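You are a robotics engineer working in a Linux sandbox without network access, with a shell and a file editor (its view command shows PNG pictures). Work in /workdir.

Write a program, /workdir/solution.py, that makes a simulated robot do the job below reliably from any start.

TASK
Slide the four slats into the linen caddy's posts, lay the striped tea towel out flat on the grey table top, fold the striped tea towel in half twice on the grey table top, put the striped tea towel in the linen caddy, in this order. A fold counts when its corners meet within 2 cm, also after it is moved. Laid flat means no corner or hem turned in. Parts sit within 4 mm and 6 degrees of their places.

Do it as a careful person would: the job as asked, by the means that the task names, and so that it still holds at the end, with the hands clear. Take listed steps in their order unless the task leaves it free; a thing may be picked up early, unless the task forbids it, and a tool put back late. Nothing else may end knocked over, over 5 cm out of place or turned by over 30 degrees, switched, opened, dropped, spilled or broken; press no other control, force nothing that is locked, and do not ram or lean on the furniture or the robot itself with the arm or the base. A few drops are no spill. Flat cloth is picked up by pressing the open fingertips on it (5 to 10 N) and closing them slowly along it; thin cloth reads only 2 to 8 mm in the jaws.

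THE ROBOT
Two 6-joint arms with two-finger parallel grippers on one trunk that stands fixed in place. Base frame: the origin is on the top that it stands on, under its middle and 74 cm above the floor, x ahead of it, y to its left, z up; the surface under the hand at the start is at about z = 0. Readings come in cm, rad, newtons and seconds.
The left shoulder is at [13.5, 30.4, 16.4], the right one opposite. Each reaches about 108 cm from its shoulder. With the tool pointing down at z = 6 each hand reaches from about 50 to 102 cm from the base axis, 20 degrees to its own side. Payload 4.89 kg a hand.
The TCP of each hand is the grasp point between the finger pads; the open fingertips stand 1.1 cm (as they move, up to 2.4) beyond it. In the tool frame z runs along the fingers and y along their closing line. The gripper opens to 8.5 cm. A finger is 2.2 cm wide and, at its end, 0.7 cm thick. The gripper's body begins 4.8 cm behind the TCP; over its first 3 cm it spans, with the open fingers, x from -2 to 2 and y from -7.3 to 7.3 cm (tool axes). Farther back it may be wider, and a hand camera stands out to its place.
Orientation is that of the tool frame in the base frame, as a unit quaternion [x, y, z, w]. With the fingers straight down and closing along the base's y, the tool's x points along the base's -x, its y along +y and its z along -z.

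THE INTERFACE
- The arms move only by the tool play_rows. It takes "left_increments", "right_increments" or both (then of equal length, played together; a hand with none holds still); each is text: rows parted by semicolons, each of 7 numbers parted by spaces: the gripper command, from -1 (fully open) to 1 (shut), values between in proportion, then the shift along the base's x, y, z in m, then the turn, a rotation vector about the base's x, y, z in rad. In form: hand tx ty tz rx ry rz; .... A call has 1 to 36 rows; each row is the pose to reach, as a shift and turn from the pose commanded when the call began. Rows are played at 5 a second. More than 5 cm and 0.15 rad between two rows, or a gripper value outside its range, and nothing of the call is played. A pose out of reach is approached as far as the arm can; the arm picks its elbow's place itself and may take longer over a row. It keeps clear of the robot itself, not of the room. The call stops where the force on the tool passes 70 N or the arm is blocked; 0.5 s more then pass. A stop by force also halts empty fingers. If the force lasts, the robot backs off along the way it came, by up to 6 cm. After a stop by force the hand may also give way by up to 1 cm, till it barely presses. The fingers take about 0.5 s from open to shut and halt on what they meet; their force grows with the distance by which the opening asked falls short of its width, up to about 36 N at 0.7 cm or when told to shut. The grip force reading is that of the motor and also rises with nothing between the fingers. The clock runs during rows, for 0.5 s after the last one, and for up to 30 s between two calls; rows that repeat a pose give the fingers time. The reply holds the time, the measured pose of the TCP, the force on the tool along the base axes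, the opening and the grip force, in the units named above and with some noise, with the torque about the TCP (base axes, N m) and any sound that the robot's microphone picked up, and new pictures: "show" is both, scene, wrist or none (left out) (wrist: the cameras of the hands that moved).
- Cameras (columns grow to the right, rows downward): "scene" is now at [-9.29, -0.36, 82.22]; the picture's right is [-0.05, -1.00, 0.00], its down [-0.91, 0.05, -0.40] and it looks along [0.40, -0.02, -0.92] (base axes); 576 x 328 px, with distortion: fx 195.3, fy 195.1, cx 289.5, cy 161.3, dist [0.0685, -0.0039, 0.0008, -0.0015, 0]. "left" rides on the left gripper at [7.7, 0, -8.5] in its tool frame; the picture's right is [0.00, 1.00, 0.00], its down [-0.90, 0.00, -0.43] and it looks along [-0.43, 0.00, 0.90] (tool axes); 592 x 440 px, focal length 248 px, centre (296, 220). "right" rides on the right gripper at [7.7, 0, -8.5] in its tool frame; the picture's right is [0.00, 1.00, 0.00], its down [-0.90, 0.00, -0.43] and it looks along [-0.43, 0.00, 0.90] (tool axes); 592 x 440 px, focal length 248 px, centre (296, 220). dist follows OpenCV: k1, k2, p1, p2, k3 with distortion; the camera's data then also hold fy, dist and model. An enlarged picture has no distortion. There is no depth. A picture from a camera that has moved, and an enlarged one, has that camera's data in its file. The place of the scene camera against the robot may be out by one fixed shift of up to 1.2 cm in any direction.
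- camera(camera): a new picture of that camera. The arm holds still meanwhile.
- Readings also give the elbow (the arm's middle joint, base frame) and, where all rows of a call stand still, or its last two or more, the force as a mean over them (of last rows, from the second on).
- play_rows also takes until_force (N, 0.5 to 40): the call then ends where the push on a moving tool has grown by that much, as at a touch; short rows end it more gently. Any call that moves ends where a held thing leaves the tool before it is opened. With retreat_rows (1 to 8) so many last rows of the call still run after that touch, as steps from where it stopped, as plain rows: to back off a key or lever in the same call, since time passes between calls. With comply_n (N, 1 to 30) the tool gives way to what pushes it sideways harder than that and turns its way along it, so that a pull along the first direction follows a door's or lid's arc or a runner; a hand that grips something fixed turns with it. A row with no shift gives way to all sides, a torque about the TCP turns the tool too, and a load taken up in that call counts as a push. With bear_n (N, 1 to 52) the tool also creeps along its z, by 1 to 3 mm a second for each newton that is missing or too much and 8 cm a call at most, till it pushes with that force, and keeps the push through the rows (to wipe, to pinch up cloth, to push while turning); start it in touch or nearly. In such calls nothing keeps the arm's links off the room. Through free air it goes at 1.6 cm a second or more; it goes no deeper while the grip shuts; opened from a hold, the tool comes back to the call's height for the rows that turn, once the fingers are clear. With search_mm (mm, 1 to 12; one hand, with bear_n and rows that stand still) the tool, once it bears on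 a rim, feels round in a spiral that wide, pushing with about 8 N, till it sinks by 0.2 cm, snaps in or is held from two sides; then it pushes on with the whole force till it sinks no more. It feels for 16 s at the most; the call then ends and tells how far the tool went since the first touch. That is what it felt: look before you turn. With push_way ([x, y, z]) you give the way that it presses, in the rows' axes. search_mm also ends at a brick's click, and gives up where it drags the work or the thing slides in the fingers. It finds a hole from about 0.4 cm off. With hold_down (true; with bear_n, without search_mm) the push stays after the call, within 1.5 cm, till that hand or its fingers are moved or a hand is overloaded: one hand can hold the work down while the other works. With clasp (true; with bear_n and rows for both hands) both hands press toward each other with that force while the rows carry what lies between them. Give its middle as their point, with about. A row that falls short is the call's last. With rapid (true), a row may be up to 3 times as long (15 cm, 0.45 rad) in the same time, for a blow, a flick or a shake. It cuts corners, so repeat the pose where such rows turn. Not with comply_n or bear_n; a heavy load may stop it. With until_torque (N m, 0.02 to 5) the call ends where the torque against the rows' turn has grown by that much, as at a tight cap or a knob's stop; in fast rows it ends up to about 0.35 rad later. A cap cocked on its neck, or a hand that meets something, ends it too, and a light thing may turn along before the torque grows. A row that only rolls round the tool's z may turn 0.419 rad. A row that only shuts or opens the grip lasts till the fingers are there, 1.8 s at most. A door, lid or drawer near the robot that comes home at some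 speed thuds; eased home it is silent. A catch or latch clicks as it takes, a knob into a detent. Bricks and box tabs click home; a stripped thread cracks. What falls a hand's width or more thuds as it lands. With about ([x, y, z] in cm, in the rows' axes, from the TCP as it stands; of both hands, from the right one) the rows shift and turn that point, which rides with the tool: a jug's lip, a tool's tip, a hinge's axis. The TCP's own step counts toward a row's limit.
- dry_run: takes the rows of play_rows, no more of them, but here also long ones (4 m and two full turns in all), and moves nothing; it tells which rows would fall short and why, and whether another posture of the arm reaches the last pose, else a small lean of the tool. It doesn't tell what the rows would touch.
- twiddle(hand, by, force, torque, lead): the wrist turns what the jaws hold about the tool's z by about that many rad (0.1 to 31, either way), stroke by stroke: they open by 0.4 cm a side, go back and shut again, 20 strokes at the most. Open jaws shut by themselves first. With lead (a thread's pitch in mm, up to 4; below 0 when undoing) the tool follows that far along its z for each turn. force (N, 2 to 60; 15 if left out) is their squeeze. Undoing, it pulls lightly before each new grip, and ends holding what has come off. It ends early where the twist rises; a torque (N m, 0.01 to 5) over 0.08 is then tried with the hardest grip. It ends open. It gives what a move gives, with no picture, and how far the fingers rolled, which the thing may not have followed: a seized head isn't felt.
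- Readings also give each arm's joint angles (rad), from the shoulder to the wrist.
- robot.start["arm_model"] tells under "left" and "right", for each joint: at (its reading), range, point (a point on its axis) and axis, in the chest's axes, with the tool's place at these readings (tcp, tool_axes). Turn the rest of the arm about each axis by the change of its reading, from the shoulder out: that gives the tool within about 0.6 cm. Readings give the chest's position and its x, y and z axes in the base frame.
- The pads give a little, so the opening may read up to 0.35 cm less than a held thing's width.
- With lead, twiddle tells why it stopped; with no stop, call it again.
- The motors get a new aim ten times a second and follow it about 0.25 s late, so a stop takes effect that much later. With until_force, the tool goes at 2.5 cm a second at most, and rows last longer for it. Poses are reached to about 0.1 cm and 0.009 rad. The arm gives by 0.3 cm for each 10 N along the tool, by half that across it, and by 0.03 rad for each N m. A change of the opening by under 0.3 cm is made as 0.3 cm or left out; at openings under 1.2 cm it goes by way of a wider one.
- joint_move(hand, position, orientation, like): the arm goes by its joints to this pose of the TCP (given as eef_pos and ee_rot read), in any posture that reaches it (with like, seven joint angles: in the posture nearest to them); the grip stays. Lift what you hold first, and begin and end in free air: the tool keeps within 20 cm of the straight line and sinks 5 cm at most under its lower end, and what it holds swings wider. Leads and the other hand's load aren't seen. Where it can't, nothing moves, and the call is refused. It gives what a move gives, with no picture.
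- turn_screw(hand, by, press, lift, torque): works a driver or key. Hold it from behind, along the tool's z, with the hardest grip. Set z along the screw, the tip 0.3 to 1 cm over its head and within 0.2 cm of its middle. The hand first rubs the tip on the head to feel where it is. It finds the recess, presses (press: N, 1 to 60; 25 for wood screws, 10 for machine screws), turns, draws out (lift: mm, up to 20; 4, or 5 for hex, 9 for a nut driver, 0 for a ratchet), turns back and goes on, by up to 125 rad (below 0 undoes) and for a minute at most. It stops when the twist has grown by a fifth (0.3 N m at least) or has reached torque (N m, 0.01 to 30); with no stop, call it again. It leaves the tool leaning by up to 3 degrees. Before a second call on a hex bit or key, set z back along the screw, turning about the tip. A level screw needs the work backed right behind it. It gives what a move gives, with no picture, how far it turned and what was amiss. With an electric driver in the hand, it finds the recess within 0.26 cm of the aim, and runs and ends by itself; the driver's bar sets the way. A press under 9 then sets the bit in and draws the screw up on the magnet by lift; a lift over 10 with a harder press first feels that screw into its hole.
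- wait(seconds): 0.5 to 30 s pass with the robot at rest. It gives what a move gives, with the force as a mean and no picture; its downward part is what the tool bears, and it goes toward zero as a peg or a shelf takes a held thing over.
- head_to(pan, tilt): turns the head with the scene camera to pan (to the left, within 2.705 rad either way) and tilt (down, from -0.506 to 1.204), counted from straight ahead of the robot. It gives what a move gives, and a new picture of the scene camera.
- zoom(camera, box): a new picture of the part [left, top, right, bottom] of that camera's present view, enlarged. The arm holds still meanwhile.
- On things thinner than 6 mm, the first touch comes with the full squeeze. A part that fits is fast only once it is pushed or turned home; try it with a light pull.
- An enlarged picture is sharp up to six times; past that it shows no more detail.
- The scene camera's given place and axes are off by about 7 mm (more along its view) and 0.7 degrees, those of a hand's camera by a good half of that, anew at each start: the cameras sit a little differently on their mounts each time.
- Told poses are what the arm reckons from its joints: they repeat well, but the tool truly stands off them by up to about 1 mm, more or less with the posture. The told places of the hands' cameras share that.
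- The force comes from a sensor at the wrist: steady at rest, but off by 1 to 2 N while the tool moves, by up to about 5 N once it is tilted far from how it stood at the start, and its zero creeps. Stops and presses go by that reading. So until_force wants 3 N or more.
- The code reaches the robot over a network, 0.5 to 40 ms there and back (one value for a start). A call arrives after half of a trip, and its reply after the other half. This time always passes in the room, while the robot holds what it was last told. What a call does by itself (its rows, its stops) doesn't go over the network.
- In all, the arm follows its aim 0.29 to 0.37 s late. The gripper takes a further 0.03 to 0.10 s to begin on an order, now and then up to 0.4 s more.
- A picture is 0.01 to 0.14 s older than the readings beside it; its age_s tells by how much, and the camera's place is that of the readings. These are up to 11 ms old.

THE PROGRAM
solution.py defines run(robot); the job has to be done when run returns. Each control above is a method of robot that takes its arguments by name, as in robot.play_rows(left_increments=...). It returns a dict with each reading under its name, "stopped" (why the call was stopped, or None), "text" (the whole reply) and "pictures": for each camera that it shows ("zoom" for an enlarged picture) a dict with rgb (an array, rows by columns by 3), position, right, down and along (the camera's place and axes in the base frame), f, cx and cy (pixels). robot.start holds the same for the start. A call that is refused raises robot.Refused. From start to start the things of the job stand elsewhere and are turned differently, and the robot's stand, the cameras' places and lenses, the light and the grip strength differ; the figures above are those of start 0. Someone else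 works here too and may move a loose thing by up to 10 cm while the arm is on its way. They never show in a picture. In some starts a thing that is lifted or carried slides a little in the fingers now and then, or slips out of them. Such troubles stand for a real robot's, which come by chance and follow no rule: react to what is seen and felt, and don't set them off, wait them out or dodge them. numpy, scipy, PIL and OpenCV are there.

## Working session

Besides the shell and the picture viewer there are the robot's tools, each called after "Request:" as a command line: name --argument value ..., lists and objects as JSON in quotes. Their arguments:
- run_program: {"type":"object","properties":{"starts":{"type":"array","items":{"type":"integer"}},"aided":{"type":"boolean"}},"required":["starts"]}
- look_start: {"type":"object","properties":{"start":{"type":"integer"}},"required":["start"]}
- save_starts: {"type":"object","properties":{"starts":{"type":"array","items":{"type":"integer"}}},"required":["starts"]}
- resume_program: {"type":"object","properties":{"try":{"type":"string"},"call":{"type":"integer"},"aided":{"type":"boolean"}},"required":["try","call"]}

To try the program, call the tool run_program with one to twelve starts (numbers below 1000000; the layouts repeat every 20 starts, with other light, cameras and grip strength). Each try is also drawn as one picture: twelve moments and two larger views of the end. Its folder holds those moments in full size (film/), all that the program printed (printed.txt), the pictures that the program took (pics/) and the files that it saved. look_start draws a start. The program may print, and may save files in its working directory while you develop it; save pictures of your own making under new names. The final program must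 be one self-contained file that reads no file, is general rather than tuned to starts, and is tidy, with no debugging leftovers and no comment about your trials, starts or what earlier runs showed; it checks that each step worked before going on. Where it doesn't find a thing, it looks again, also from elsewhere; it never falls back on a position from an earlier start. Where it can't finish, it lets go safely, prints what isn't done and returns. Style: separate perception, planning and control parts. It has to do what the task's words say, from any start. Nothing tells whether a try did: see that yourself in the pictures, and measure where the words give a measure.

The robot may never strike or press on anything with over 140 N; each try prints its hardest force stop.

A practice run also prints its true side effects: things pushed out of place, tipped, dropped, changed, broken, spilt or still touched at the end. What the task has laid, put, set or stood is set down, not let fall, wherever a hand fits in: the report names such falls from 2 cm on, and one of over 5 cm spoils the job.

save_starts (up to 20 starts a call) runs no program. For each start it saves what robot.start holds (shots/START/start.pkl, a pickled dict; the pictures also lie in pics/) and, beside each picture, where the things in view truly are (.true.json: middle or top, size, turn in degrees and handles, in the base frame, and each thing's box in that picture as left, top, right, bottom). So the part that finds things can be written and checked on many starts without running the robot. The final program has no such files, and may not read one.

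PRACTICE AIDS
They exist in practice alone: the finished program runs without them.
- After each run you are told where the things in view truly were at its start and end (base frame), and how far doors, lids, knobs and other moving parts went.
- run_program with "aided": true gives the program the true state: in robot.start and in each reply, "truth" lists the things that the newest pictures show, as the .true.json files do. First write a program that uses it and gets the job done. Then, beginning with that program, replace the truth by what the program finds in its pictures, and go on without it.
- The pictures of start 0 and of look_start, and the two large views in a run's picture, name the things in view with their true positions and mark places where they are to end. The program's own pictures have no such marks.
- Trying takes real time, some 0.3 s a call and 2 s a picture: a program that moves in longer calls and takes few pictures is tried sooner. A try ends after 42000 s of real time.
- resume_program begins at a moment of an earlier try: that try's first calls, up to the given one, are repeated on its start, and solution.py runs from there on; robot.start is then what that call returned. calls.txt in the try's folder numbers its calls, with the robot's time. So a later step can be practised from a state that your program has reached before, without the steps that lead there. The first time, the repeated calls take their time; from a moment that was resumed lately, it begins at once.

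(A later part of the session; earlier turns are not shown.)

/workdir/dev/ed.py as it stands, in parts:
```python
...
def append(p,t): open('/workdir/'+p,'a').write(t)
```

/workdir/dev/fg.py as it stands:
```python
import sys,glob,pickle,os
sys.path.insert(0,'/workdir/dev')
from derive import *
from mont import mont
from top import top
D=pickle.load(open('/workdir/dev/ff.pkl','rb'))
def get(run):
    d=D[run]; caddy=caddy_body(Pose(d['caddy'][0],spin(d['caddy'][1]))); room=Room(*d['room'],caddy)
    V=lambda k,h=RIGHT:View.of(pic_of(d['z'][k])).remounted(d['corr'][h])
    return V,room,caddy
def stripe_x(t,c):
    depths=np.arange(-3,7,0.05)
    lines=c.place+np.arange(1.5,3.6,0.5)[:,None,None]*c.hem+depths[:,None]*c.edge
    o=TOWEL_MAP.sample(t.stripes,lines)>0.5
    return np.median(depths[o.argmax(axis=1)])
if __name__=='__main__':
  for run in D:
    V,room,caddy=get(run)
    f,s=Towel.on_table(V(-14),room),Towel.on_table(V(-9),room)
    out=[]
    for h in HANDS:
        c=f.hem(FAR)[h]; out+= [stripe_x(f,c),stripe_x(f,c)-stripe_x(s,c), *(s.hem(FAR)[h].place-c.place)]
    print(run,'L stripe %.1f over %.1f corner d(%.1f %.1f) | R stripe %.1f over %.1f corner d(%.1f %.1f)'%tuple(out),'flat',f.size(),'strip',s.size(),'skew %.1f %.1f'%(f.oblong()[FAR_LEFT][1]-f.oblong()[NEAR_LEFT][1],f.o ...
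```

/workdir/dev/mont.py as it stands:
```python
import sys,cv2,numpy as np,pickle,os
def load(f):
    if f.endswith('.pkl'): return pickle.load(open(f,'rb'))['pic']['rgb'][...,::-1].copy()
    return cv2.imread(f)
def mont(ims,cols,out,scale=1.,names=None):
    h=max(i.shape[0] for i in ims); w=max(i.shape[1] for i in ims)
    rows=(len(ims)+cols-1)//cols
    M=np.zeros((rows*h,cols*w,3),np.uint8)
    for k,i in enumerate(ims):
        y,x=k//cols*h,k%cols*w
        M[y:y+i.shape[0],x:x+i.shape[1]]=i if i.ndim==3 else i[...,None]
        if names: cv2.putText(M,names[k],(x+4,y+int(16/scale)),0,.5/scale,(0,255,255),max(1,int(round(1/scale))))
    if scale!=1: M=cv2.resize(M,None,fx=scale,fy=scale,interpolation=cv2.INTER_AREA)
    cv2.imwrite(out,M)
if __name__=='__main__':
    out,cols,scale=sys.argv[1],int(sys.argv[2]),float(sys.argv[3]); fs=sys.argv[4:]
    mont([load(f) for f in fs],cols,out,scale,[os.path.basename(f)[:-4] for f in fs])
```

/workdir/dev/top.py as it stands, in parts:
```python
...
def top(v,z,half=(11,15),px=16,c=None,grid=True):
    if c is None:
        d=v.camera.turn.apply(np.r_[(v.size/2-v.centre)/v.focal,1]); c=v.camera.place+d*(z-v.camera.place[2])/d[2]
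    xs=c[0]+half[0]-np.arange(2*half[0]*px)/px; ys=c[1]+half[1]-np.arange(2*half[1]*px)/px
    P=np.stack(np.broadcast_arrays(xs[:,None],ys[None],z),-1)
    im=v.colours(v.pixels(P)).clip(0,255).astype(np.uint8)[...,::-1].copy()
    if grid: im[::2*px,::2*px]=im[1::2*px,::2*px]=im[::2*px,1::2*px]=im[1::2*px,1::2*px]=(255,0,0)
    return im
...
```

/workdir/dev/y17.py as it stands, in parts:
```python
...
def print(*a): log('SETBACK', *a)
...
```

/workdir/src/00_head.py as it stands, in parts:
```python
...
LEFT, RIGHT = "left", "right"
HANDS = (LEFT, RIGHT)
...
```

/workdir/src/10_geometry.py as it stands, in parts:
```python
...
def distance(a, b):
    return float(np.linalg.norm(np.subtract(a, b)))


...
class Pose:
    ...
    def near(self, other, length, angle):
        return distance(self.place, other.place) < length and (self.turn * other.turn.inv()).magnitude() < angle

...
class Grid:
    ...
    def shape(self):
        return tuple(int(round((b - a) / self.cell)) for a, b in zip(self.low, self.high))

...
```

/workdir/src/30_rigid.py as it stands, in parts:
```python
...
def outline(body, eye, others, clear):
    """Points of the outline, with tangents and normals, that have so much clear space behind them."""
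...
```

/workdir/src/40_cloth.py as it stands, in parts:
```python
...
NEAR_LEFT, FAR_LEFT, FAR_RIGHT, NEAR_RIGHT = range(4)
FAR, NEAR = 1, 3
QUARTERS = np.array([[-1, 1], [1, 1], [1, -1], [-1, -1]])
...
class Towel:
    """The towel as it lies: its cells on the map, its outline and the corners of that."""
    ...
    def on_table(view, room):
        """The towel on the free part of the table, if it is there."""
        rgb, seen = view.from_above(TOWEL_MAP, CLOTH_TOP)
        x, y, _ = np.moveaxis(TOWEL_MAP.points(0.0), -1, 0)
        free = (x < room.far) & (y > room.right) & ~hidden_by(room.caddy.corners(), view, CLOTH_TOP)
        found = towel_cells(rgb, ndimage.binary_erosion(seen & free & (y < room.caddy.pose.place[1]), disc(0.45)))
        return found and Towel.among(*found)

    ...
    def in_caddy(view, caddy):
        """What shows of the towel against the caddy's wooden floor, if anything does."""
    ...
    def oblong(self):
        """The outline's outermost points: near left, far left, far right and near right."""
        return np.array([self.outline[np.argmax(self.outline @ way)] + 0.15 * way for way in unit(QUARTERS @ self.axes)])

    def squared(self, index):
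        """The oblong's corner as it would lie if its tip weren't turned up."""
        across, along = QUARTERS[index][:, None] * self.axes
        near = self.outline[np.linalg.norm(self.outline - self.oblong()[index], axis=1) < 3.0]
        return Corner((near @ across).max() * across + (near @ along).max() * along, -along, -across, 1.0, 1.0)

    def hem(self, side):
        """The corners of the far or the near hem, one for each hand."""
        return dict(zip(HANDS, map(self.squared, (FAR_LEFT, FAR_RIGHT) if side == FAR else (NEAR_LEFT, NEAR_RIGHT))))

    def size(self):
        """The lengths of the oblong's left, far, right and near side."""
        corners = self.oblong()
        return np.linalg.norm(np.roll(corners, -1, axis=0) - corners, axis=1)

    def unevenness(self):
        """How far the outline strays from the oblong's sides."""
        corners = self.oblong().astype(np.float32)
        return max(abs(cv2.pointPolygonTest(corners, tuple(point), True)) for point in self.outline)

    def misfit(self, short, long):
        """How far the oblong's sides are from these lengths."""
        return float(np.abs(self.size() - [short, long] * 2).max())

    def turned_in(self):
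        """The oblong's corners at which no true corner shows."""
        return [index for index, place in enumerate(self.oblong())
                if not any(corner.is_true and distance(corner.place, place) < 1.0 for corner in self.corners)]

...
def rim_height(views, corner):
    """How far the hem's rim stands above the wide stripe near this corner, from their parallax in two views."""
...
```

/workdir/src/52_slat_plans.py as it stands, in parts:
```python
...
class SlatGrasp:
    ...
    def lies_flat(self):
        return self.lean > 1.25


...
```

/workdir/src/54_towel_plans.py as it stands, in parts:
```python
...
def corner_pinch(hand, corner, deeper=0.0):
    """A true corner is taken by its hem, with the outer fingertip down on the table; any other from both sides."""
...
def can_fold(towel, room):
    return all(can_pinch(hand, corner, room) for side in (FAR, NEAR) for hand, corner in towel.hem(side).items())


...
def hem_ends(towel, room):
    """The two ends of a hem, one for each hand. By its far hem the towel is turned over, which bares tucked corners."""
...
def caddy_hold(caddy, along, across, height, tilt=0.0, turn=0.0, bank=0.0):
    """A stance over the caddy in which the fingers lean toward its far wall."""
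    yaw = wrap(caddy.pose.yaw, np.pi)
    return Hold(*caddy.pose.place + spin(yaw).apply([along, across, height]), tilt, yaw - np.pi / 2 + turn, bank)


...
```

View /workdir/v/a.png

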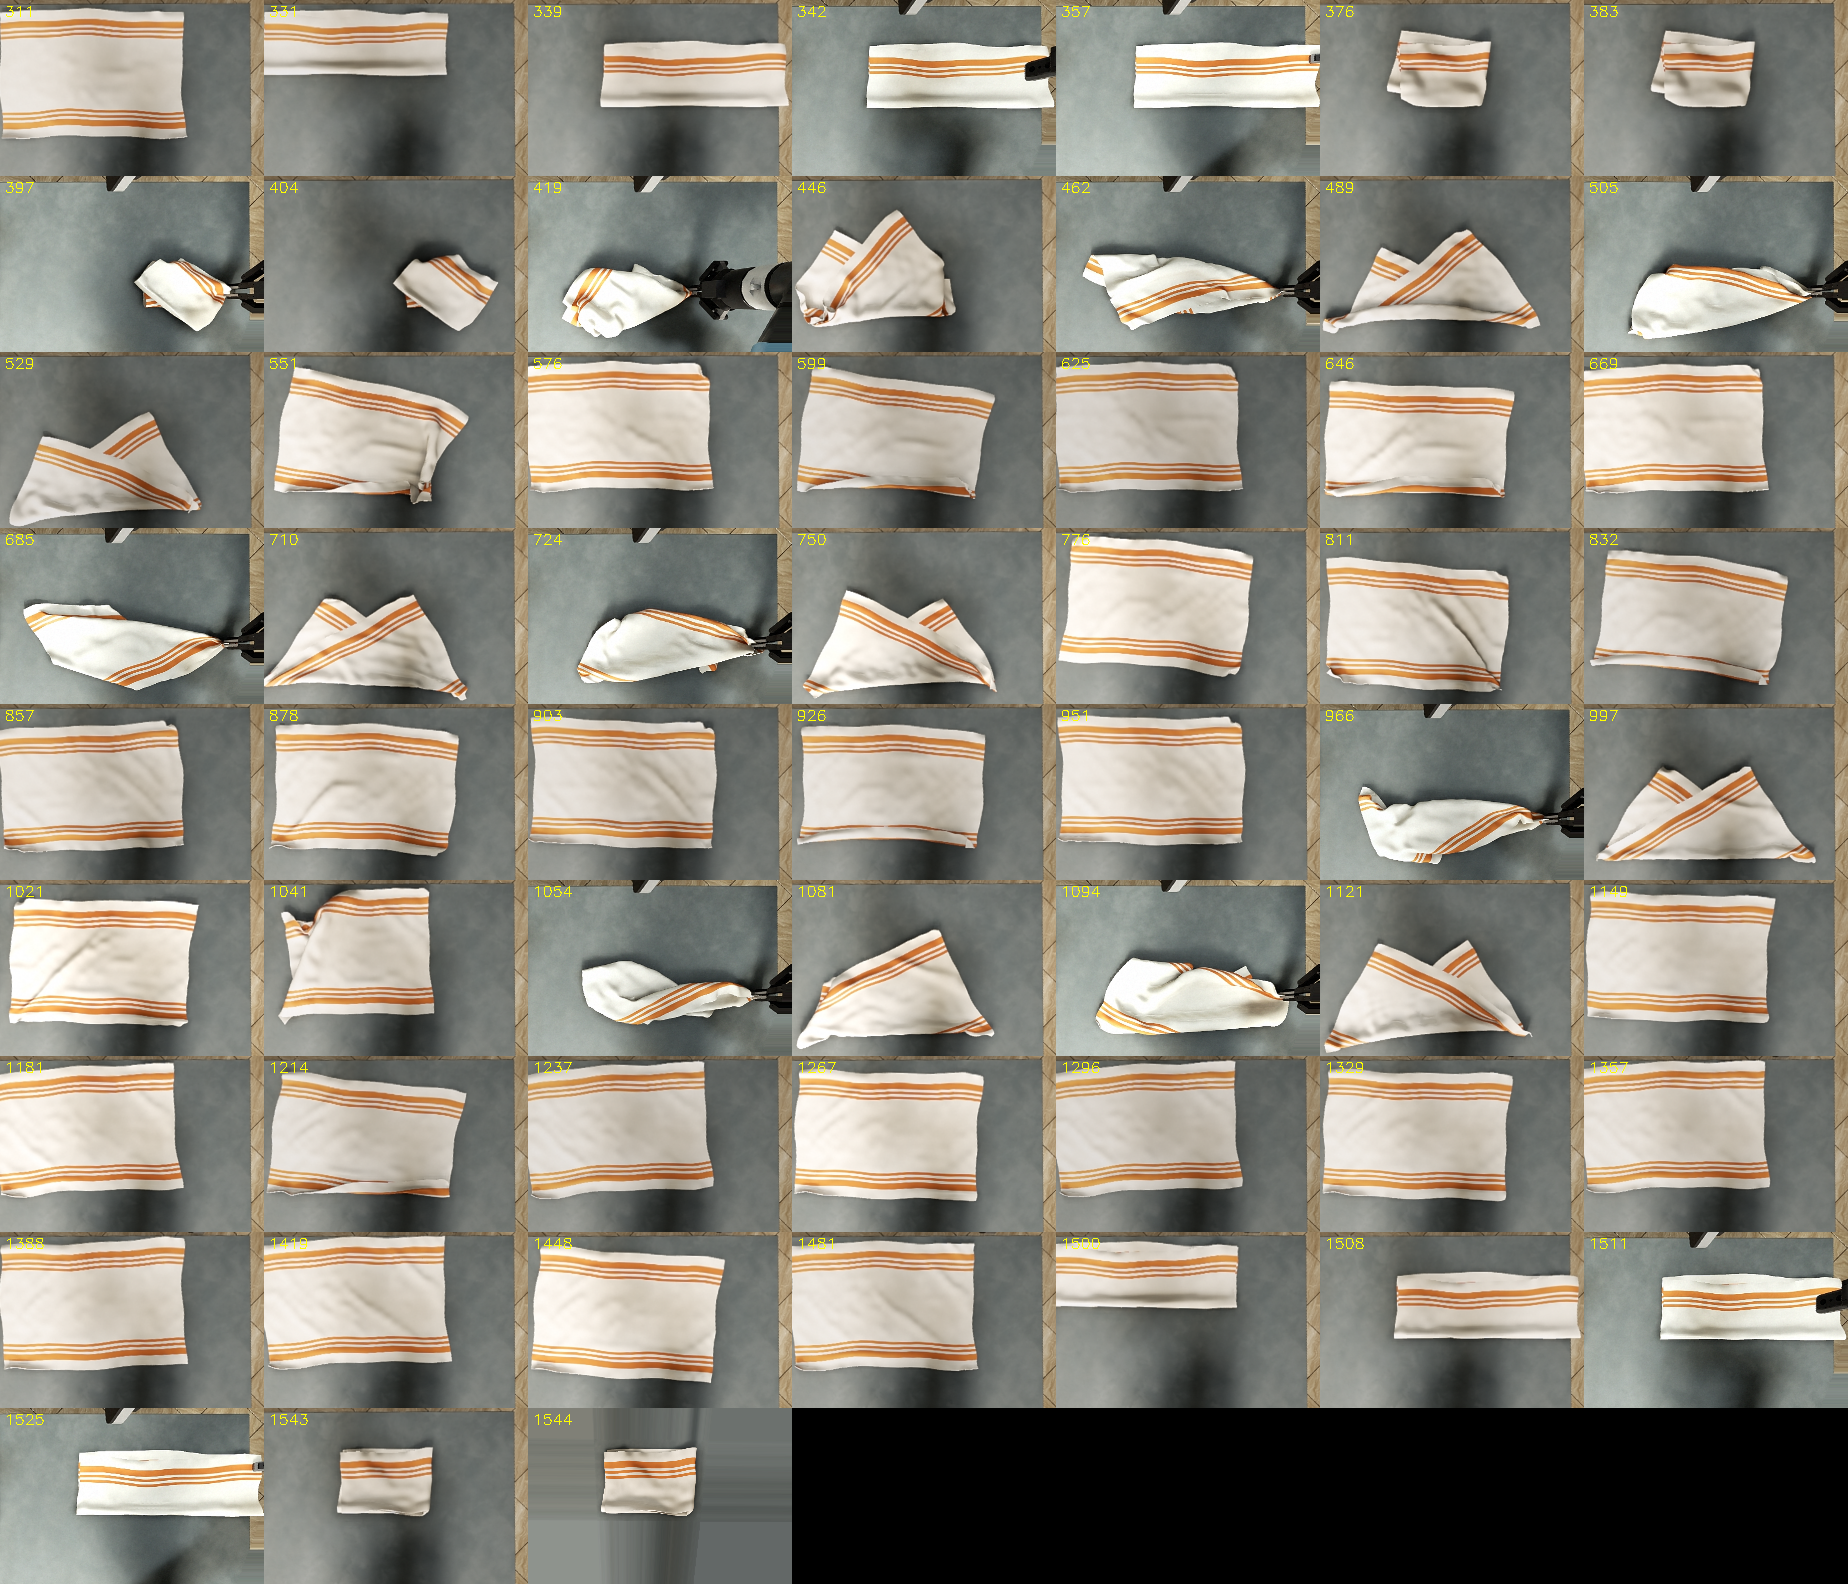

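View /workdir/v/b.png

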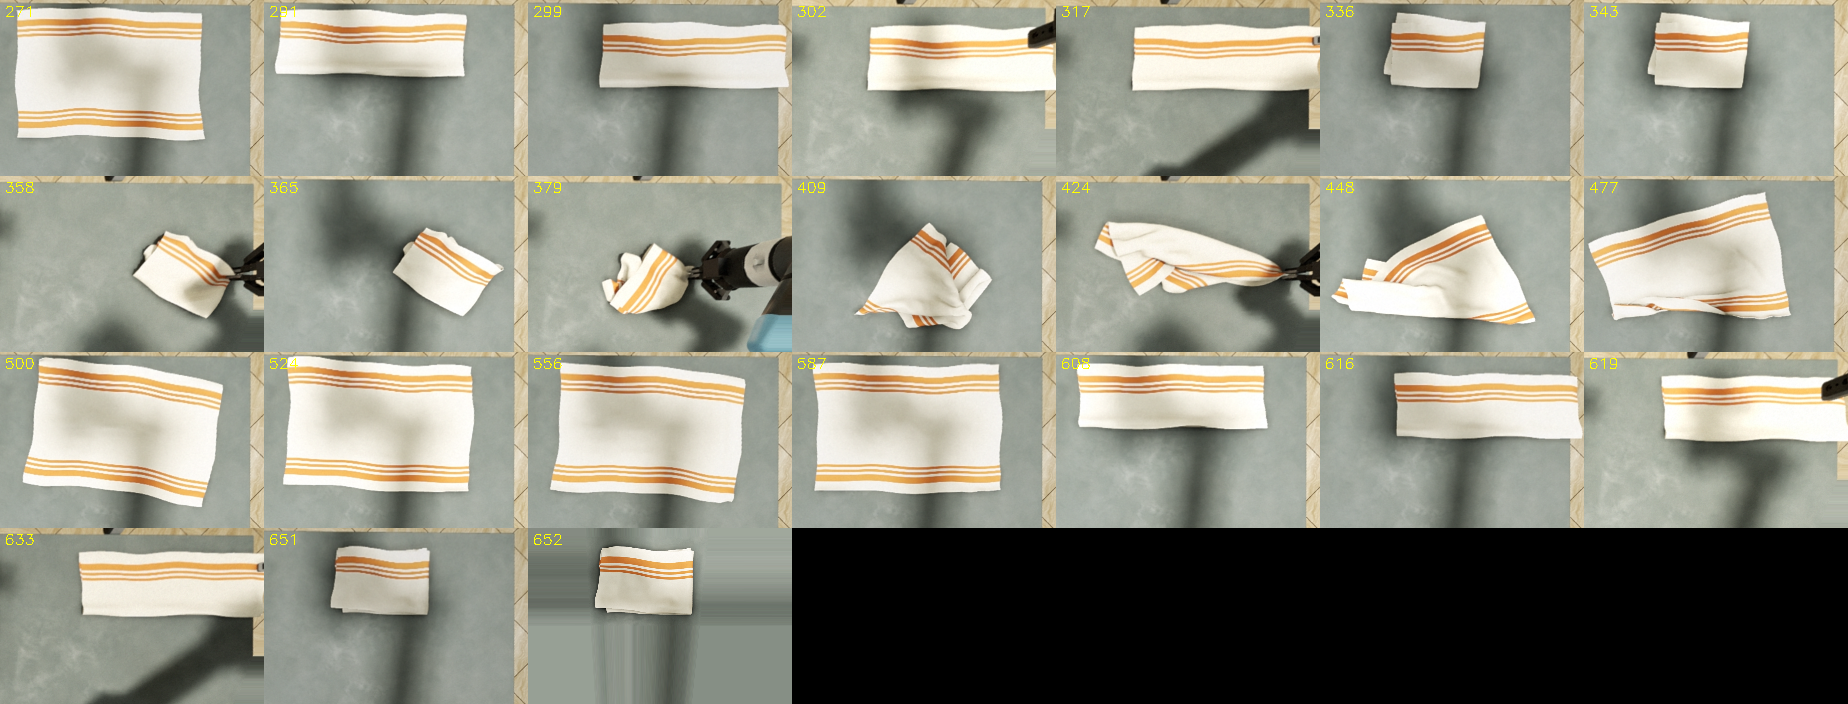

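```bash
cd /workdir && cat > /tmp/q2.py <<'E'
import sys; sys.path.insert(0,'/workdir/dev')
from fg import *
def idx(run,n): return [int(os.path.basename(f).split('_')[0]) for f in D[run]['z']].index(n)
ims=[];names=[]
for run,n in (('124_start332',311),('124_start335',271)):
    V,room,caddy=get(run); k=idx(run,n)
    print(run)
    for j,h in ((0,RIGHT),(5,RIGHT),(6,RIGHT),(7,LEFT),(8,LEFT),(9,RIGHT)):
        t=Towel.on_table(V(k+j,h),room); print('  ',j,t.oblong().ravel(),t.size(),round(t.unevenness(),1))
    t=Towel.on_table(V(k+6,RIGHT),room); c=t.oblong()[FAR_LEFT]
    for j,h in ((6,RIGHT),(8,LEFT),(9,RIGHT)):
        ims.append(top(V(k+j,h),0.4,(13,26),12,c=np.r_[c+[-8,-22],0])); names.append(run[-3:]+' %d'%j)
mont(ims,3,'/workdir/v/a.png',1.,names)
run='124_start332'; V,room,caddy=get(run)
for n in (1021,1149,1181,1237,1267,1296,1329,1357,1388,1418,1448,1481):
    try:
        k=idx(run,n); f=Towel.on_table(V(k),room); near=f.hem(NEAR)
        print(n,f.lies_flat(),f.turned_in(),can_fold(f,room),f.size(),[round(float(rim_height([V(k+1+i,h),V(k+3+i,h)],near[h])),2) for i,h in enumerate(HANDS)] if f.lies_flat() else '')
    except Exception as e: print(n,repr(e))
print('packs')
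for run in D:
    V,room,caddy=get(run)
    s=Towel.on_table(V(-8),room); o=s.oblong(); p=Towel.on_table(V(-5),room); c=Towel.in_caddy(V(-2,LEFT),caddy)
    m=lambda t:min(t.misfit(15.4,23),t.misfit(23,15.4))
    print(run,'strip skew L %.1f R %.1f'%(o[FAR_LEFT][1]-o[NEAR_LEFT][1],o[FAR_RIGHT][1]-o[NEAR_RIGHT][1]),'pack moved',(p.oblong()-o)[:2].ravel(),'misfit %.1f unev %.1f | caddy misfit %.1f unev %.1f'%(m(p),p.unevenness(),m(c),c.unevenness()))
E
python3 /tmp/q2.py; for r in 120 121 122 123; do cat runs/${r}_*/printed.txt | cut -c1-150; echo; done
```

```text
124_start332
   0 [ 38.   -8.3  69.7  -7.9  69.6 -54.   38.1 -54.8] [31.7 46.1 31.5 46.5] 1.2
   5 [ 54.   -6.8  69.8  -8.   69.  -54.2  53.8 -53.9] [15.8 46.2 15.3 47.1] 0.9
   6 [ 45.8 -26.1  61.6 -27.1  61.6 -70.4  45.7 -70.4] [15.8 43.3 15.9 44.3] 0.8
   7 [ 45.8 -26.3  61.6 -27.1  61.7 -70.4  45.8 -70.4] [15.9 43.3 15.8 44.1] 3.9
   8 [ 46.  -27.1  61.7 -27.8  61.8 -70.4  45.9 -70.4] [15.7 42.6 15.9 43.3] 0.8
   9 [ 49.7 -24.8  65.  -28.2  62.1 -50.9  45.9 -48.2] [15.7 22.9 16.4 23.8] 2.5
124_start335
   0 [ 33.3 -12.7  64.9 -12.3  64.6 -58.3  33.2 -59.2] [31.6 46.  31.4 46.6] 1.3
   5 [ 49.3 -11.2  64.8 -12.3  64.1 -58.5  48.9 -58.1] [15.6 46.2 15.2 47. ] 0.8
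   6 [ 45.9 -26.   61.6 -26.8  61.9 -70.3  46.2 -70.3] [15.7 43.5 15.7 44.3] 0.6
   7 [ 45.7 -26.4  61.3 -27.1  60.2 -70.2  45.9 -70.2] [15.7 43.1 14.3 43.8] 1.4
   8 [ 45.7 -26.6  61.4 -27.   62.2 -70.2  51.  -70.2] [15.7 43.2 11.2 44. ] 4.4
   9 [ 46.5 -25.9  64.5 -27.2  62.3 -49.4  45.9 -47.5] [18.  22.3 16.5 21.6] 2.1
1021 False [] True [30.1 45.7 30.  44.6] 
1149 True [] True [30.9 46.2 31.1 45.3] [0.49, -0.28]
1181 True [] True [30.2 46.2 31.5 45.8] [0.7, 0.07]
1237 True [] True [30.4 46.4 31.3 45.5] [1.22, 0.14]
1267 True [] True [31.  45.9 31.5 45.6] [0.9, -0.14]
1296 True [] True [30.7 46.5 31.4 45.2] [1.28, 0.07]
1329 True [] True [31.1 45.9 31.3 45.8] [0.9, -0.07]
1357 True [] True [30.3 46.4 31.5 45.9] [1.28, 0.07]
1388 True [] True [30.9 46.  31.4 46.2] [1.02, 0.0]
1418 ValueError('1418 is not in list')
1448 True [] True [30.8 46.2 31.3 45.2] [0.96, -0.28]
1481 True [] True [30.5 46.2 31.5 45.9] [1.22, 0.75]
packs
117_start312 strip skew L -1.0 R 0.0 pack moved [-0.  -0.3  1.9  0.1] misfit 2.2 unev 1.0 | caddy misfit 1.4 unev 1.2
117_start313 strip skew L -1.1 R -0.0 pack moved [0.6 0.2 0.1 0.2] misfit 0.3 unev 0.8 | caddy misfit 1.3 unev 1.8
117_start314 strip skew L -0.7 R 0.0 pack moved [ 0.1  0.  -0.1  0.8] misfit 1.0 unev 1.2 | caddy misfit 0.8 unev 1.5
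117_start315 strip skew L -1.0 R -0.1 pack moved [ 0.2  0.   0.2 -0. ] misfit 0.7 unev 0.8 | caddy misfit 2.4 unev 1.6
117_start316 strip skew L 0.6 R 0.0 pack moved [ 1.1  1.   2.2 -0.5] misfit 1.4 unev 0.8 | caddy misfit 1.8 unev 1.4
117_start317 strip skew L -1.2 R -0.0 pack moved [-0.2 -0.3  0.1  0.3] misfit 1.2 unev 0.6 | caddy misfit 0.9 unev 1.1
117_start318 strip skew L -1.4 R 0.0 pack moved [-0.1 -0.2  0.4  0.3] misfit 0.9 unev 0.5 | caddy misfit 0.6 unev 1.3
117_start319 strip skew L -0.6 R 0.0 pack moved [ 0.2  0.2  0.5 -0.2] misfit 0.9 unev 0.7 | caddy misfit 0.5 unev 1.2
117_start320 strip skew L -1.2 R -0.0 pack moved [ 0.1 -0.2  0.6  0.9] misfit 1.0 unev 0.6 | caddy misfit 0.8 unev 1.2
117_start321 strip skew L -0.8 R 0.1 pack moved [0.3 0.2 0.3 0.2] misfit 0.5 unev 0.9 | caddy misfit 0.3 unev 1.3
117_start322 strip skew L -0.8 R 0.1 pack moved [ 0.3  0.3 -0.2  0.5] misfit 0.5 unev 0.7 | caddy misfit 0.3 unev 1.2
117_start323 strip skew L -1.1 R -0.0 pack moved [ 0.1 -0.7  1.1 -0.1] misfit 1.6 unev 1.0 | caddy misfit 1.9 unev 1.6
124_start324 strip skew L -0.8 R 0.0 pack moved [ 0.  -0.1 -0.5  0.5] misfit 0.2 unev 0.9 | caddy misfit 1.2 unev 1.2
124_start325 strip skew L -1.4 R -0.1 pack moved [-0.2 -0.3  1.   0.8] misfit 1.0 unev 0.6 | caddy misfit 2.3 unev 1.9
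124_start326 strip skew L -1.0 R -0.0 pack moved [-0.2 -0.3  1.   0.5] misfit 1.3 unev 0.8 | caddy misfit 0.4 unev 1.9
124_start327 strip skew L -0.7 R -0.0 pack moved [ 0.  -0.4  0.5  0. ] misfit 1.5 unev 0.9 | caddy misfit 0.9 unev 1.0
124_start328 strip skew L -0.9 R 0.0 pack moved [ 0.6  0.5 -0.   0.6] misfit 0.5 unev 0.7 | caddy misfit 1.1 unev 1.2
124_start329 strip skew L -1.1 R 0.1 pack moved [ 0.2 -0.1  0.1  0.1] misfit 0.8 unev 1.1 | caddy misfit 1.4 unev 2.0
124_start330 strip skew L -1.3 R -0.1 pack moved [-0.  -0.8  0.7 -0.2] misfit 2.2 unev 0.9 | caddy misfit 0.8 unev 1.3
124_start331 strip skew L -1.0 R 0.1 pack moved [ 0.2 -0.1  0.9 -0.2] misfit 1.3 unev 0.7 | caddy misfit 0.7 unev 1.5
124_start332 strip skew L -0.8 R 0.0 pack moved [ 0.5  0.2  0.4 -0.2] misfit 1.1 unev 0.9 | caddy misfit 0.8 unev 1.3
124_start333 strip skew L -0.9 R -0.0 pack moved [-0.1 -0.4 -0.4  0.1] misfit 2.0 unev 0.6 | caddy misfit 1.7 unev 1.5
124_start334 strip skew L -0.8 R -0.0 pack moved [ 0.1 -0.4  0.7 -0.3] misfit 2.3 unev 0.7 | caddy misfit 2.1 unev 1.1
124_start335 strip skew L 0.7 R 0.0 pack moved [1.1 2.5 0.4 0. ] misfit 1.2 unev 1.0 | caddy misfit 1.1 unev 1.1
TRUE 7 2 [[62.5, -26.4, 0.1], [62.5, -27.0, 0.5], [53.3, -54.1, 14.6], [54.1, -55.6, 14.9]] spread 33.8
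TRUE 9 3 [[62.5, -26.4, 0.1], [62.5, -27.0, 0.5], [51.7, -43.3, 15.0], [52.4, -44.1, 15.7]] spread 25.7
TRUE 11 4 [[62.5, -26.4, 0.1], [62.5, -27.0, 0.5], [52.7, -33.8, 9.6], [53.4, -34.3, 10.4]] spread 15.9
TRUE 13 5 [[62.5, -26.4, 0.1], [62.6, -27.0, 0.4], [57.9, -28.8, 4.8], [58.5, -29.5, 5.8]] spread 7.6
TRUE 15 6 [[62.6, -26.5, 0.1], [62.7, -27.0, 0.4], [62.0, -27.6, 2.8], [62.5, -28.5, 4.2]] spread 4.6
TRUE 17 7 [[62.6, -26.4, 0.1], [62.7, -27.0, 0.4], [62.0, -26.5, 1.6], [62.3, -27.2, 3.0]] spread 3.0
RESULT [[62.7, -26.5, 0.1], [62.8, -27.0, 0.3], [64.3, -25.6, 0.1], [65.1, -25.4, 0.9]] spread 2.9

TRUE 7 2 [[62.5, -26.4, 0.1], [62.5, -27.0, 0.5], [53.3, -54.1, 14.6], [54.2, -55.5, 14.9]] spread 33.7
TRUE 9 3 [[62.5, -26.4, 0.1], [62.5, -27.0, 0.5], [51.8, -43.3, 15.0], [52.5, -44.1, 15.7]] spread 25.6
TRUE 11 4 [[62.5, -26.4, 0.1], [62.5, -27.0, 0.5], [52.7, -33.8, 9.6], [53.4, -34.2, 10.5]] spread 15.9
TRUE 13 5 [[62.5, -26.4, 0.1], [62.6, -27.0, 0.5], [58.0, -28.9, 4.9], [58.5, -29.5, 5.8]] spread 7.6
TRUE 15 6 [[64.7, -26.9, 0.1], [64.8, -27.4, 0.4], [61.9, -27.6, 2.7], [62.5, -28.5, 4.2]] spread 4.9
TRUE 17 7 [[64.8, -26.9, 0.1], [64.8, -27.4, 0.4], [62.0, -26.5, 1.7], [62.6, -26.9, 2.5]] spread 3.3
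TRUE 19 open [[64.8, -26.9, 0.1], [64.8, -27.4, 0.4], [61.9, -26.5, 1.7], [62.4, -26.9, 2.8]] spread 3.6
TRUE 21 out [[64.8, -26.9, 0.1], [64.8, -27.5, 0.4], [61.9, -26.4, 0.4], [62.5, -26.6, 1.5]] spread 3.1
TRUE 23 up [[64.8, -26.9, 0.1], [64.8, -27.5, 0.4], [61.9, -26.4, 0.4], [62.5, -26.6, 1.5]] spread 3.1
TRUE 28 smoothed [[65.2, -26.8, 0.1], [65.1, -27.2, 0.4], [63.0, -25.5, 0.2], [63.9, -25.4, 1.8]] spread 2.7
RESULT [[65.2, -26.8, 0.1], [65.1, -27.2, 0.4], [62.9, -25.5, 0.2], [63.9, -25.5, 1.8]] spread 2.8

TRUE 8 7 [[62.5, -26.4, 0.1], [62.6, -27.0, 0.4], [62.1, -27.3, 1.8], [62.6, -27.6, 2.5]] spread 2.7
TRUE 12 up [[62.5, -26.4, 0.1], [62.5, -26.9, 0.3], [61.9, -27.2, 0.7], [62.4, -27.4, 1.7]] spread 1.9
TRUE 17 pressed [[62.5, -26.5, 0.1], [62.5, -26.9, 0.3], [61.9, -27.2, 0.6], [62.4, -27.4, 1.6]] spread 1.8
RESULT [[62.5, -26.5, 0.1], [62.5, -26.9, 0.3], [61.9, -27.2, 0.6], [62.4, -27.4, 1.6]] spread 1.8

TRUE 9 7 [[62.5, -26.4, 0.1], [62.6, -27.0, 0.4], [62.0, -26.7, 1.8], [62.6, -27.0, 2.5]] spread 2.5
TRUE 13 up [[62.5, -26.4, 0.1], [62.6, -27.0, 0.5], [62.1, -26.6, 0.8], [62.5, -26.7, 1.7]] spread 1.6
TRUE 18 pressed [[62.5, -26.4, 0.1], [62.6, -27.0, 0.4], [62.1, -26.6, 0.7], [62.6, -26.7, 1.5]] spread 1.4
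RESULT [[62.5, -26.5, 0.1], [62.6, -27.0, 0.4], [62.0, -26.6, 0.7], [62.6, -27.2, 1.4]] spread 1.5
TRUE 46 released [[32.3, 13.6, 0.9], [32.9, 13.6, 1.2], [32.9, 13.0, 1.6], [33.6, 13.6, 2.5]] spread 2.1
TRUE 51 smoothed [[32.2, 13.7, 0.9], [32.8, 13.7, 1.1], [32.0, 14.2, 1.2], [32.2, 15.6, 2.0]] spread 2.2
```

View /workdir/v/a.png

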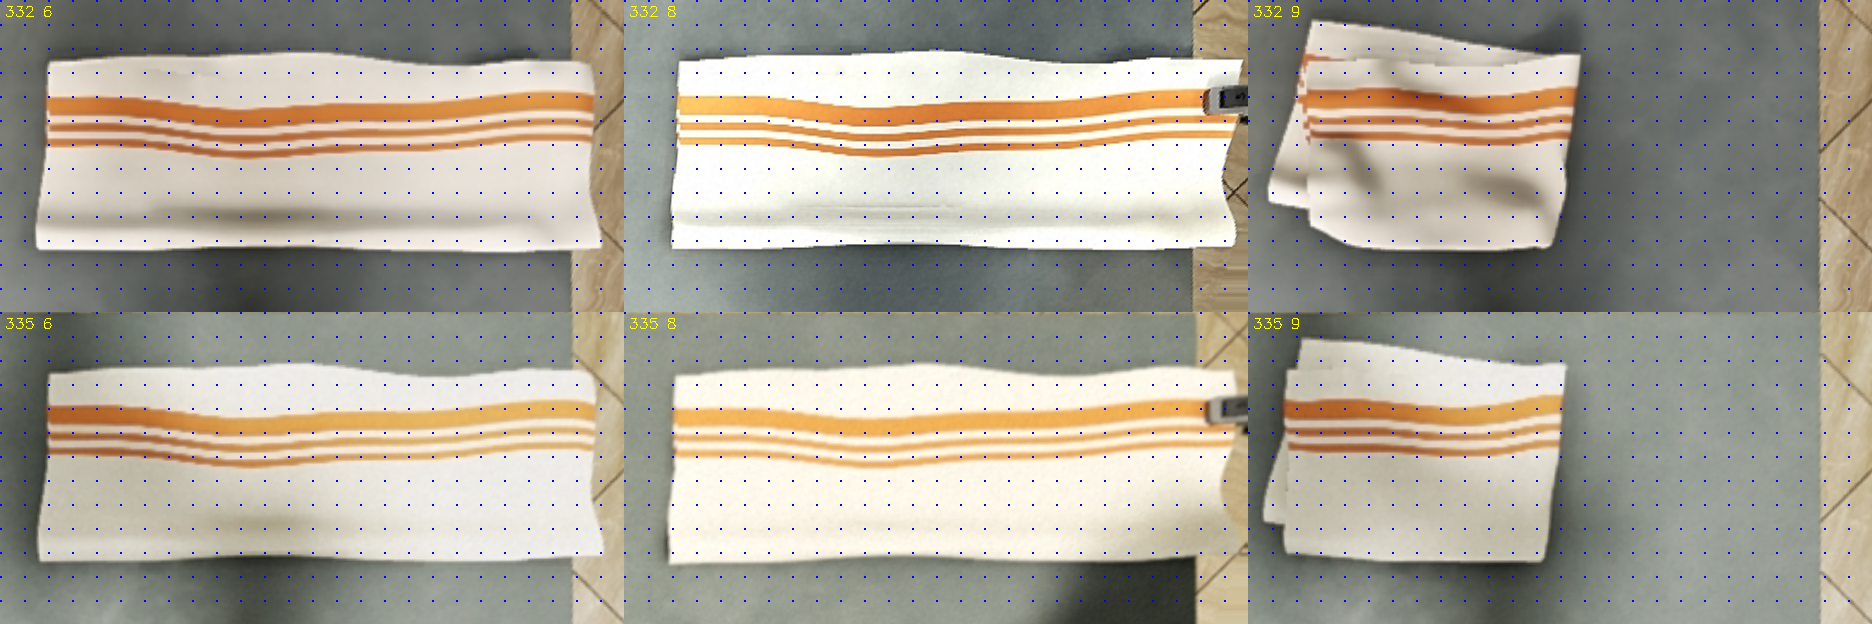

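```bash
cd /workdir && cat > /tmp/q3.py <<'E'
import sys; sys.path.insert(0,'/workdir/dev')
from fg import *
def idx(run,n): return [int(os.path.basename(f).split('_')[0]) for f in D[run]['z']].index(n)
run='124_start332'; V,room,caddy=get(run); ims=[];names=[]
for n in (311,1181,1237,1267,1296,1329,1448,1481):
    k=idx(run,n); f=Towel.on_table(V(k),room); e=hem_ends(f,room)
    print(n,{h:(e[h].place.round(1).tolist(),e[h].hem.round(2).tolist(),e[h].is_true) for h in e},room.far, corner_pinch(RIGHT,e[RIGHT]).place)
    for j in (2,4):
        im=cv2.imread(D[run]['z'][k+j]); s=min(400/im.shape[1],300/im.shape[0]); ims.append(cv2.resize(im,None,fx=s,fy=s,interpolation=cv2.INTER_AREA)); names.append('%d+%d'%(n,j))
mont(ims,4,'/workdir/v/a.png',1.,names)
E
python3 /tmp/q3.py; grep -l "first=" dev/*.py; grep -h "first=" dev/w*.py | cut -c1-220 | head; grep -h -A3 "^def crease\|^def press_crease" dev/w*.py | head -30
```

```text
311 {'left': ([69.6, -8.0], [0.05, -1.0], np.True_), 'right': ([69.5, -53.9], [0.0, 1.0], np.True_)} 71.57499999999999 [ 67.7 -51.7   2.4]
1181 {'left': ([67.8, -5.5], [0.14, -0.99], np.True_), 'right': ([70.8, -51.4], [-0.09, 1.0], np.True_)} 71.57499999999999 [ 68.8 -49.4   2.4]
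1237 {'left': ([67.7, -6.0], [0.13, -0.99], np.True_), 'right': ([70.9, -52.1], [0.0, 1.0], np.True_)} 71.57499999999999 [ 69.2 -49.9   2.4]
1267 {'left': ([68.9, -10.0], [0.08, -1.0], np.True_), 'right': ([67.3, -55.9], [0.18, 0.98], np.True_)} 71.57499999999999 [ 66.  -53.4   2.4]
1296 {'left': ([68.2, -6.5], [0.08, -1.0], np.True_), 'right': ([71.0, -52.9], [0.0, 1.0], np.True_)} 71.57499999999999 [ 69.3 -50.7   2.4]
1329 {'left': ([69.0, -10.2], [0.08, -1.0], np.True_), 'right': ([67.3, -56.2], [0.19, 0.98], np.True_)} 71.57499999999999 [ 66.  -53.7   2.4]
1448 {'left': ([68.8, -11.3], [0.16, -0.99], np.True_), 'right': ([65.5, -57.2], [0.21, 0.98], np.True_)} 71.57499999999999 [ 64.3 -54.7   2.4]
1481 {'left': ([69.1, -7.8], [0.01, -1.0], np.True_), 'right': ([69.6, -53.6], [0.0, 1.0], np.True_)} 71.57499999999999 [ 67.9 -51.4   2.4]
dev/t53.py
dev/w5.py
dev/wbase.py
    if N == 106: fold_try(robot, '088', LATE, first=iron)
def fold_try(robot, src, arch=ARCH, peeks=(), aside=TURNOVER_ASIDE, first=None, after=None, held=False, offset=(0.3, 0.9)):
```

View /workdir/v/a.png

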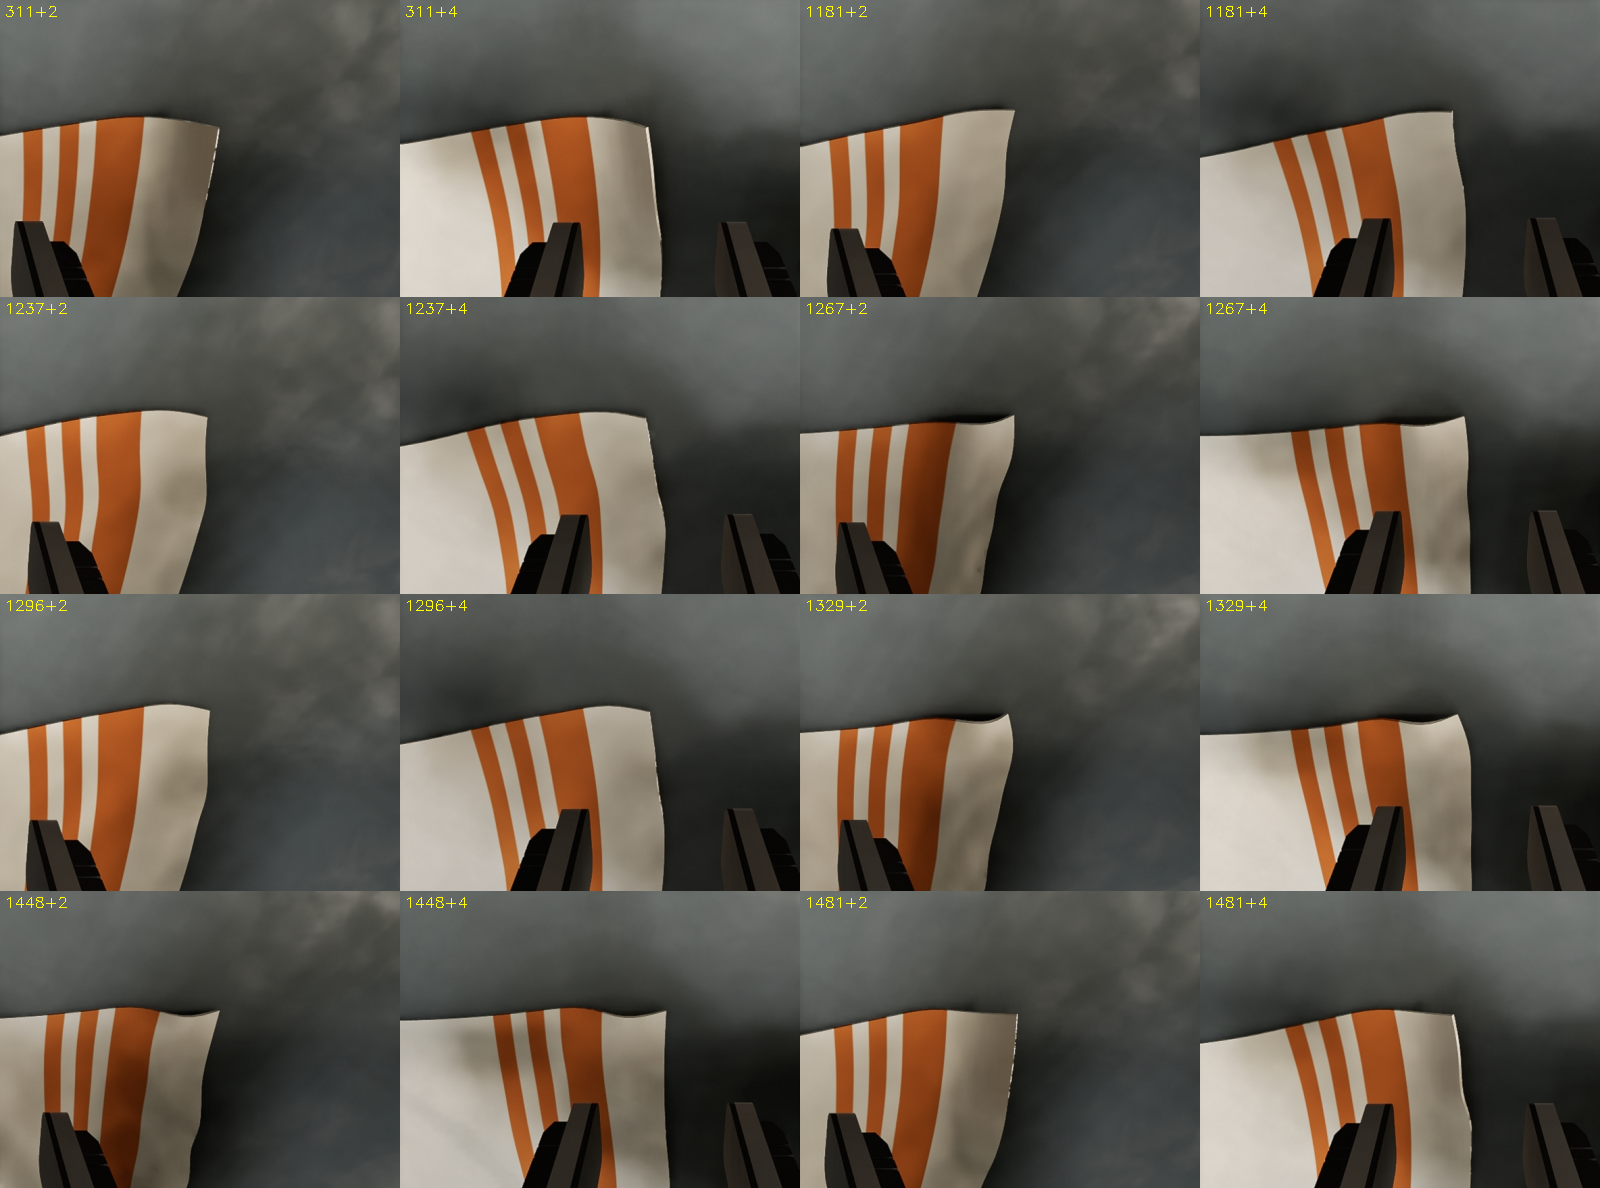

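```bash
cd /workdir && cat dev/ed.py; cat > /tmp/q4.py <<'E'
import sys; sys.path.insert(0,'/workdir/dev')
from fg import *
def notch(t,place):
    i=np.argmin(np.linalg.norm(t.oblong()-place,axis=1)); across,along=QUARTERS[i][:,None]*t.axes
    near=t.outline[np.linalg.norm(t.outline-t.oblong()[i],axis=1)<4.5]
    p=(near@across).max()*across+(near@along).max()*along
    return np.linalg.norm(t.outline-p,axis=1).min(), np.linalg.norm(t.outline-t.squared(i).place,axis=1).min()
for run in D:
    V,room,caddy=get(run)
    p=Towel.on_table(V(-5),room); c=Towel.in_caddy(V(-2,LEFT),caddy)
    tip=caddy_hold(caddy,-12,6.5,0)
    o=c.oblong(); i=np.argmin(np.linalg.norm(o-[tip.x,tip.y],axis=1))
    print(run,'table %.1f %.1f'%notch(p,p.oblong()[FAR_LEFT]),'caddy %.1f %.1f'%notch(c,[tip.x,tip.y]),'corner',o[i]-[tip.x,tip.y],'true',[round(float(k.score),2) for k in c.corners if distance(k.place,o[i])<4])
E
python3 /tmp/q4.py
```

```text
def sub(p,a,b,n=1):
    p='/workdir/'+p; s=open(p).read(); assert a in s,(p,a); open(p,'w').write(s.replace(a,b) if n==0 else s.replace(a,b,n))
def between(p,a,b,new):
    p='/workdir/'+p; s=open(p).read(); i=s.index(a); j=s.index(b,i) if b else len(s); open(p,'w').write(s[:i]+new+s[j:])
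def append(p,t): open('/workdir/'+p,'a').write(t)
117_start312 table 0.6 0.6 caddy 0.9 0.9 corner [0.1 0. ] true [0.85]
117_start313 table 0.8 0.6 caddy 1.2 1.0 corner [ 0.  -0.1] true [0.4]
117_start314 table 0.5 0.5 caddy 0.9 0.9 corner [-0.2  0.1] true [0.47]
117_start315 table 0.8 0.6 caddy 0.5 0.4 corner [-0.8 -0.9] true [0.71]
117_start316 table 0.6 0.6 caddy 0.3 0.3 corner [-0.8  0.3] true [0.04, 0.0]
117_start317 table 0.8 0.7 caddy 0.6 0.5 corner [-0.  0.] true [0.86]
117_start318 table 0.5 0.4 caddy 0.6 0.4 corner [ 0.6 -0.2] true [0.86]
117_start319 table 0.7 0.7 caddy 0.6 0.5 corner [-0.3 -0.4] true [0.96]
117_start320 table 0.6 0.5 caddy 0.6 0.6 corner [ 0.1 -0.1] true [0.81]
117_start321 table 0.7 0.7 caddy 0.7 0.6 corner [-0.4  0.1] true [0.92]
117_start322 table 0.6 0.6 caddy 0.7 0.5 corner [-0.2  0.5] true [0.95]
117_start323 table 0.5 0.3 caddy 0.4 0.4 corner [-0.  -0.3] true [0.7]
124_start324 table 0.8 0.7 caddy 0.8 0.7 corner [-0.4  0.6] true [0.95]
124_start325 table 0.4 0.4 caddy 2.1 1.8 corner [3.6 2.4] true [0.06, 0.32]
124_start326 table 1.0 0.8 caddy 0.7 0.5 corner [ 0.2 -0.2] true [0.65]
124_start327 table 0.6 0.5 caddy 0.7 0.7 corner [0.1 0.2] true [0.9]
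124_start328 table 0.7 0.6 caddy 0.8 0.7 corner [0.7 1.2] true [0.69]
124_start329 table 0.7 0.6 caddy 0.5 0.4 corner [-0.4  0.3] true [0.89]
124_start330 table 0.6 0.6 caddy 0.9 0.6 corner [-0.4 -0.7] true [0.59]
124_start331 table 0.8 0.7 caddy 0.7 0.6 corner [-0.3 -0.5] true [0.83]
124_start332 table 0.8 0.7 caddy 0.7 0.5 corner [0.1 0.3] true [0.82]
124_start333 table 0.9 0.7 caddy 0.8 0.8 corner [0.8 0.5] true [0.54]
124_start334 table 0.6 0.6 caddy 0.6 0.5 corner [ 0.2 -0.1] true [0.82]
124_start335 table 1.1 0.9 caddy 1.0 0.9 corner [-0.4 -0.3] true [0.93]
```

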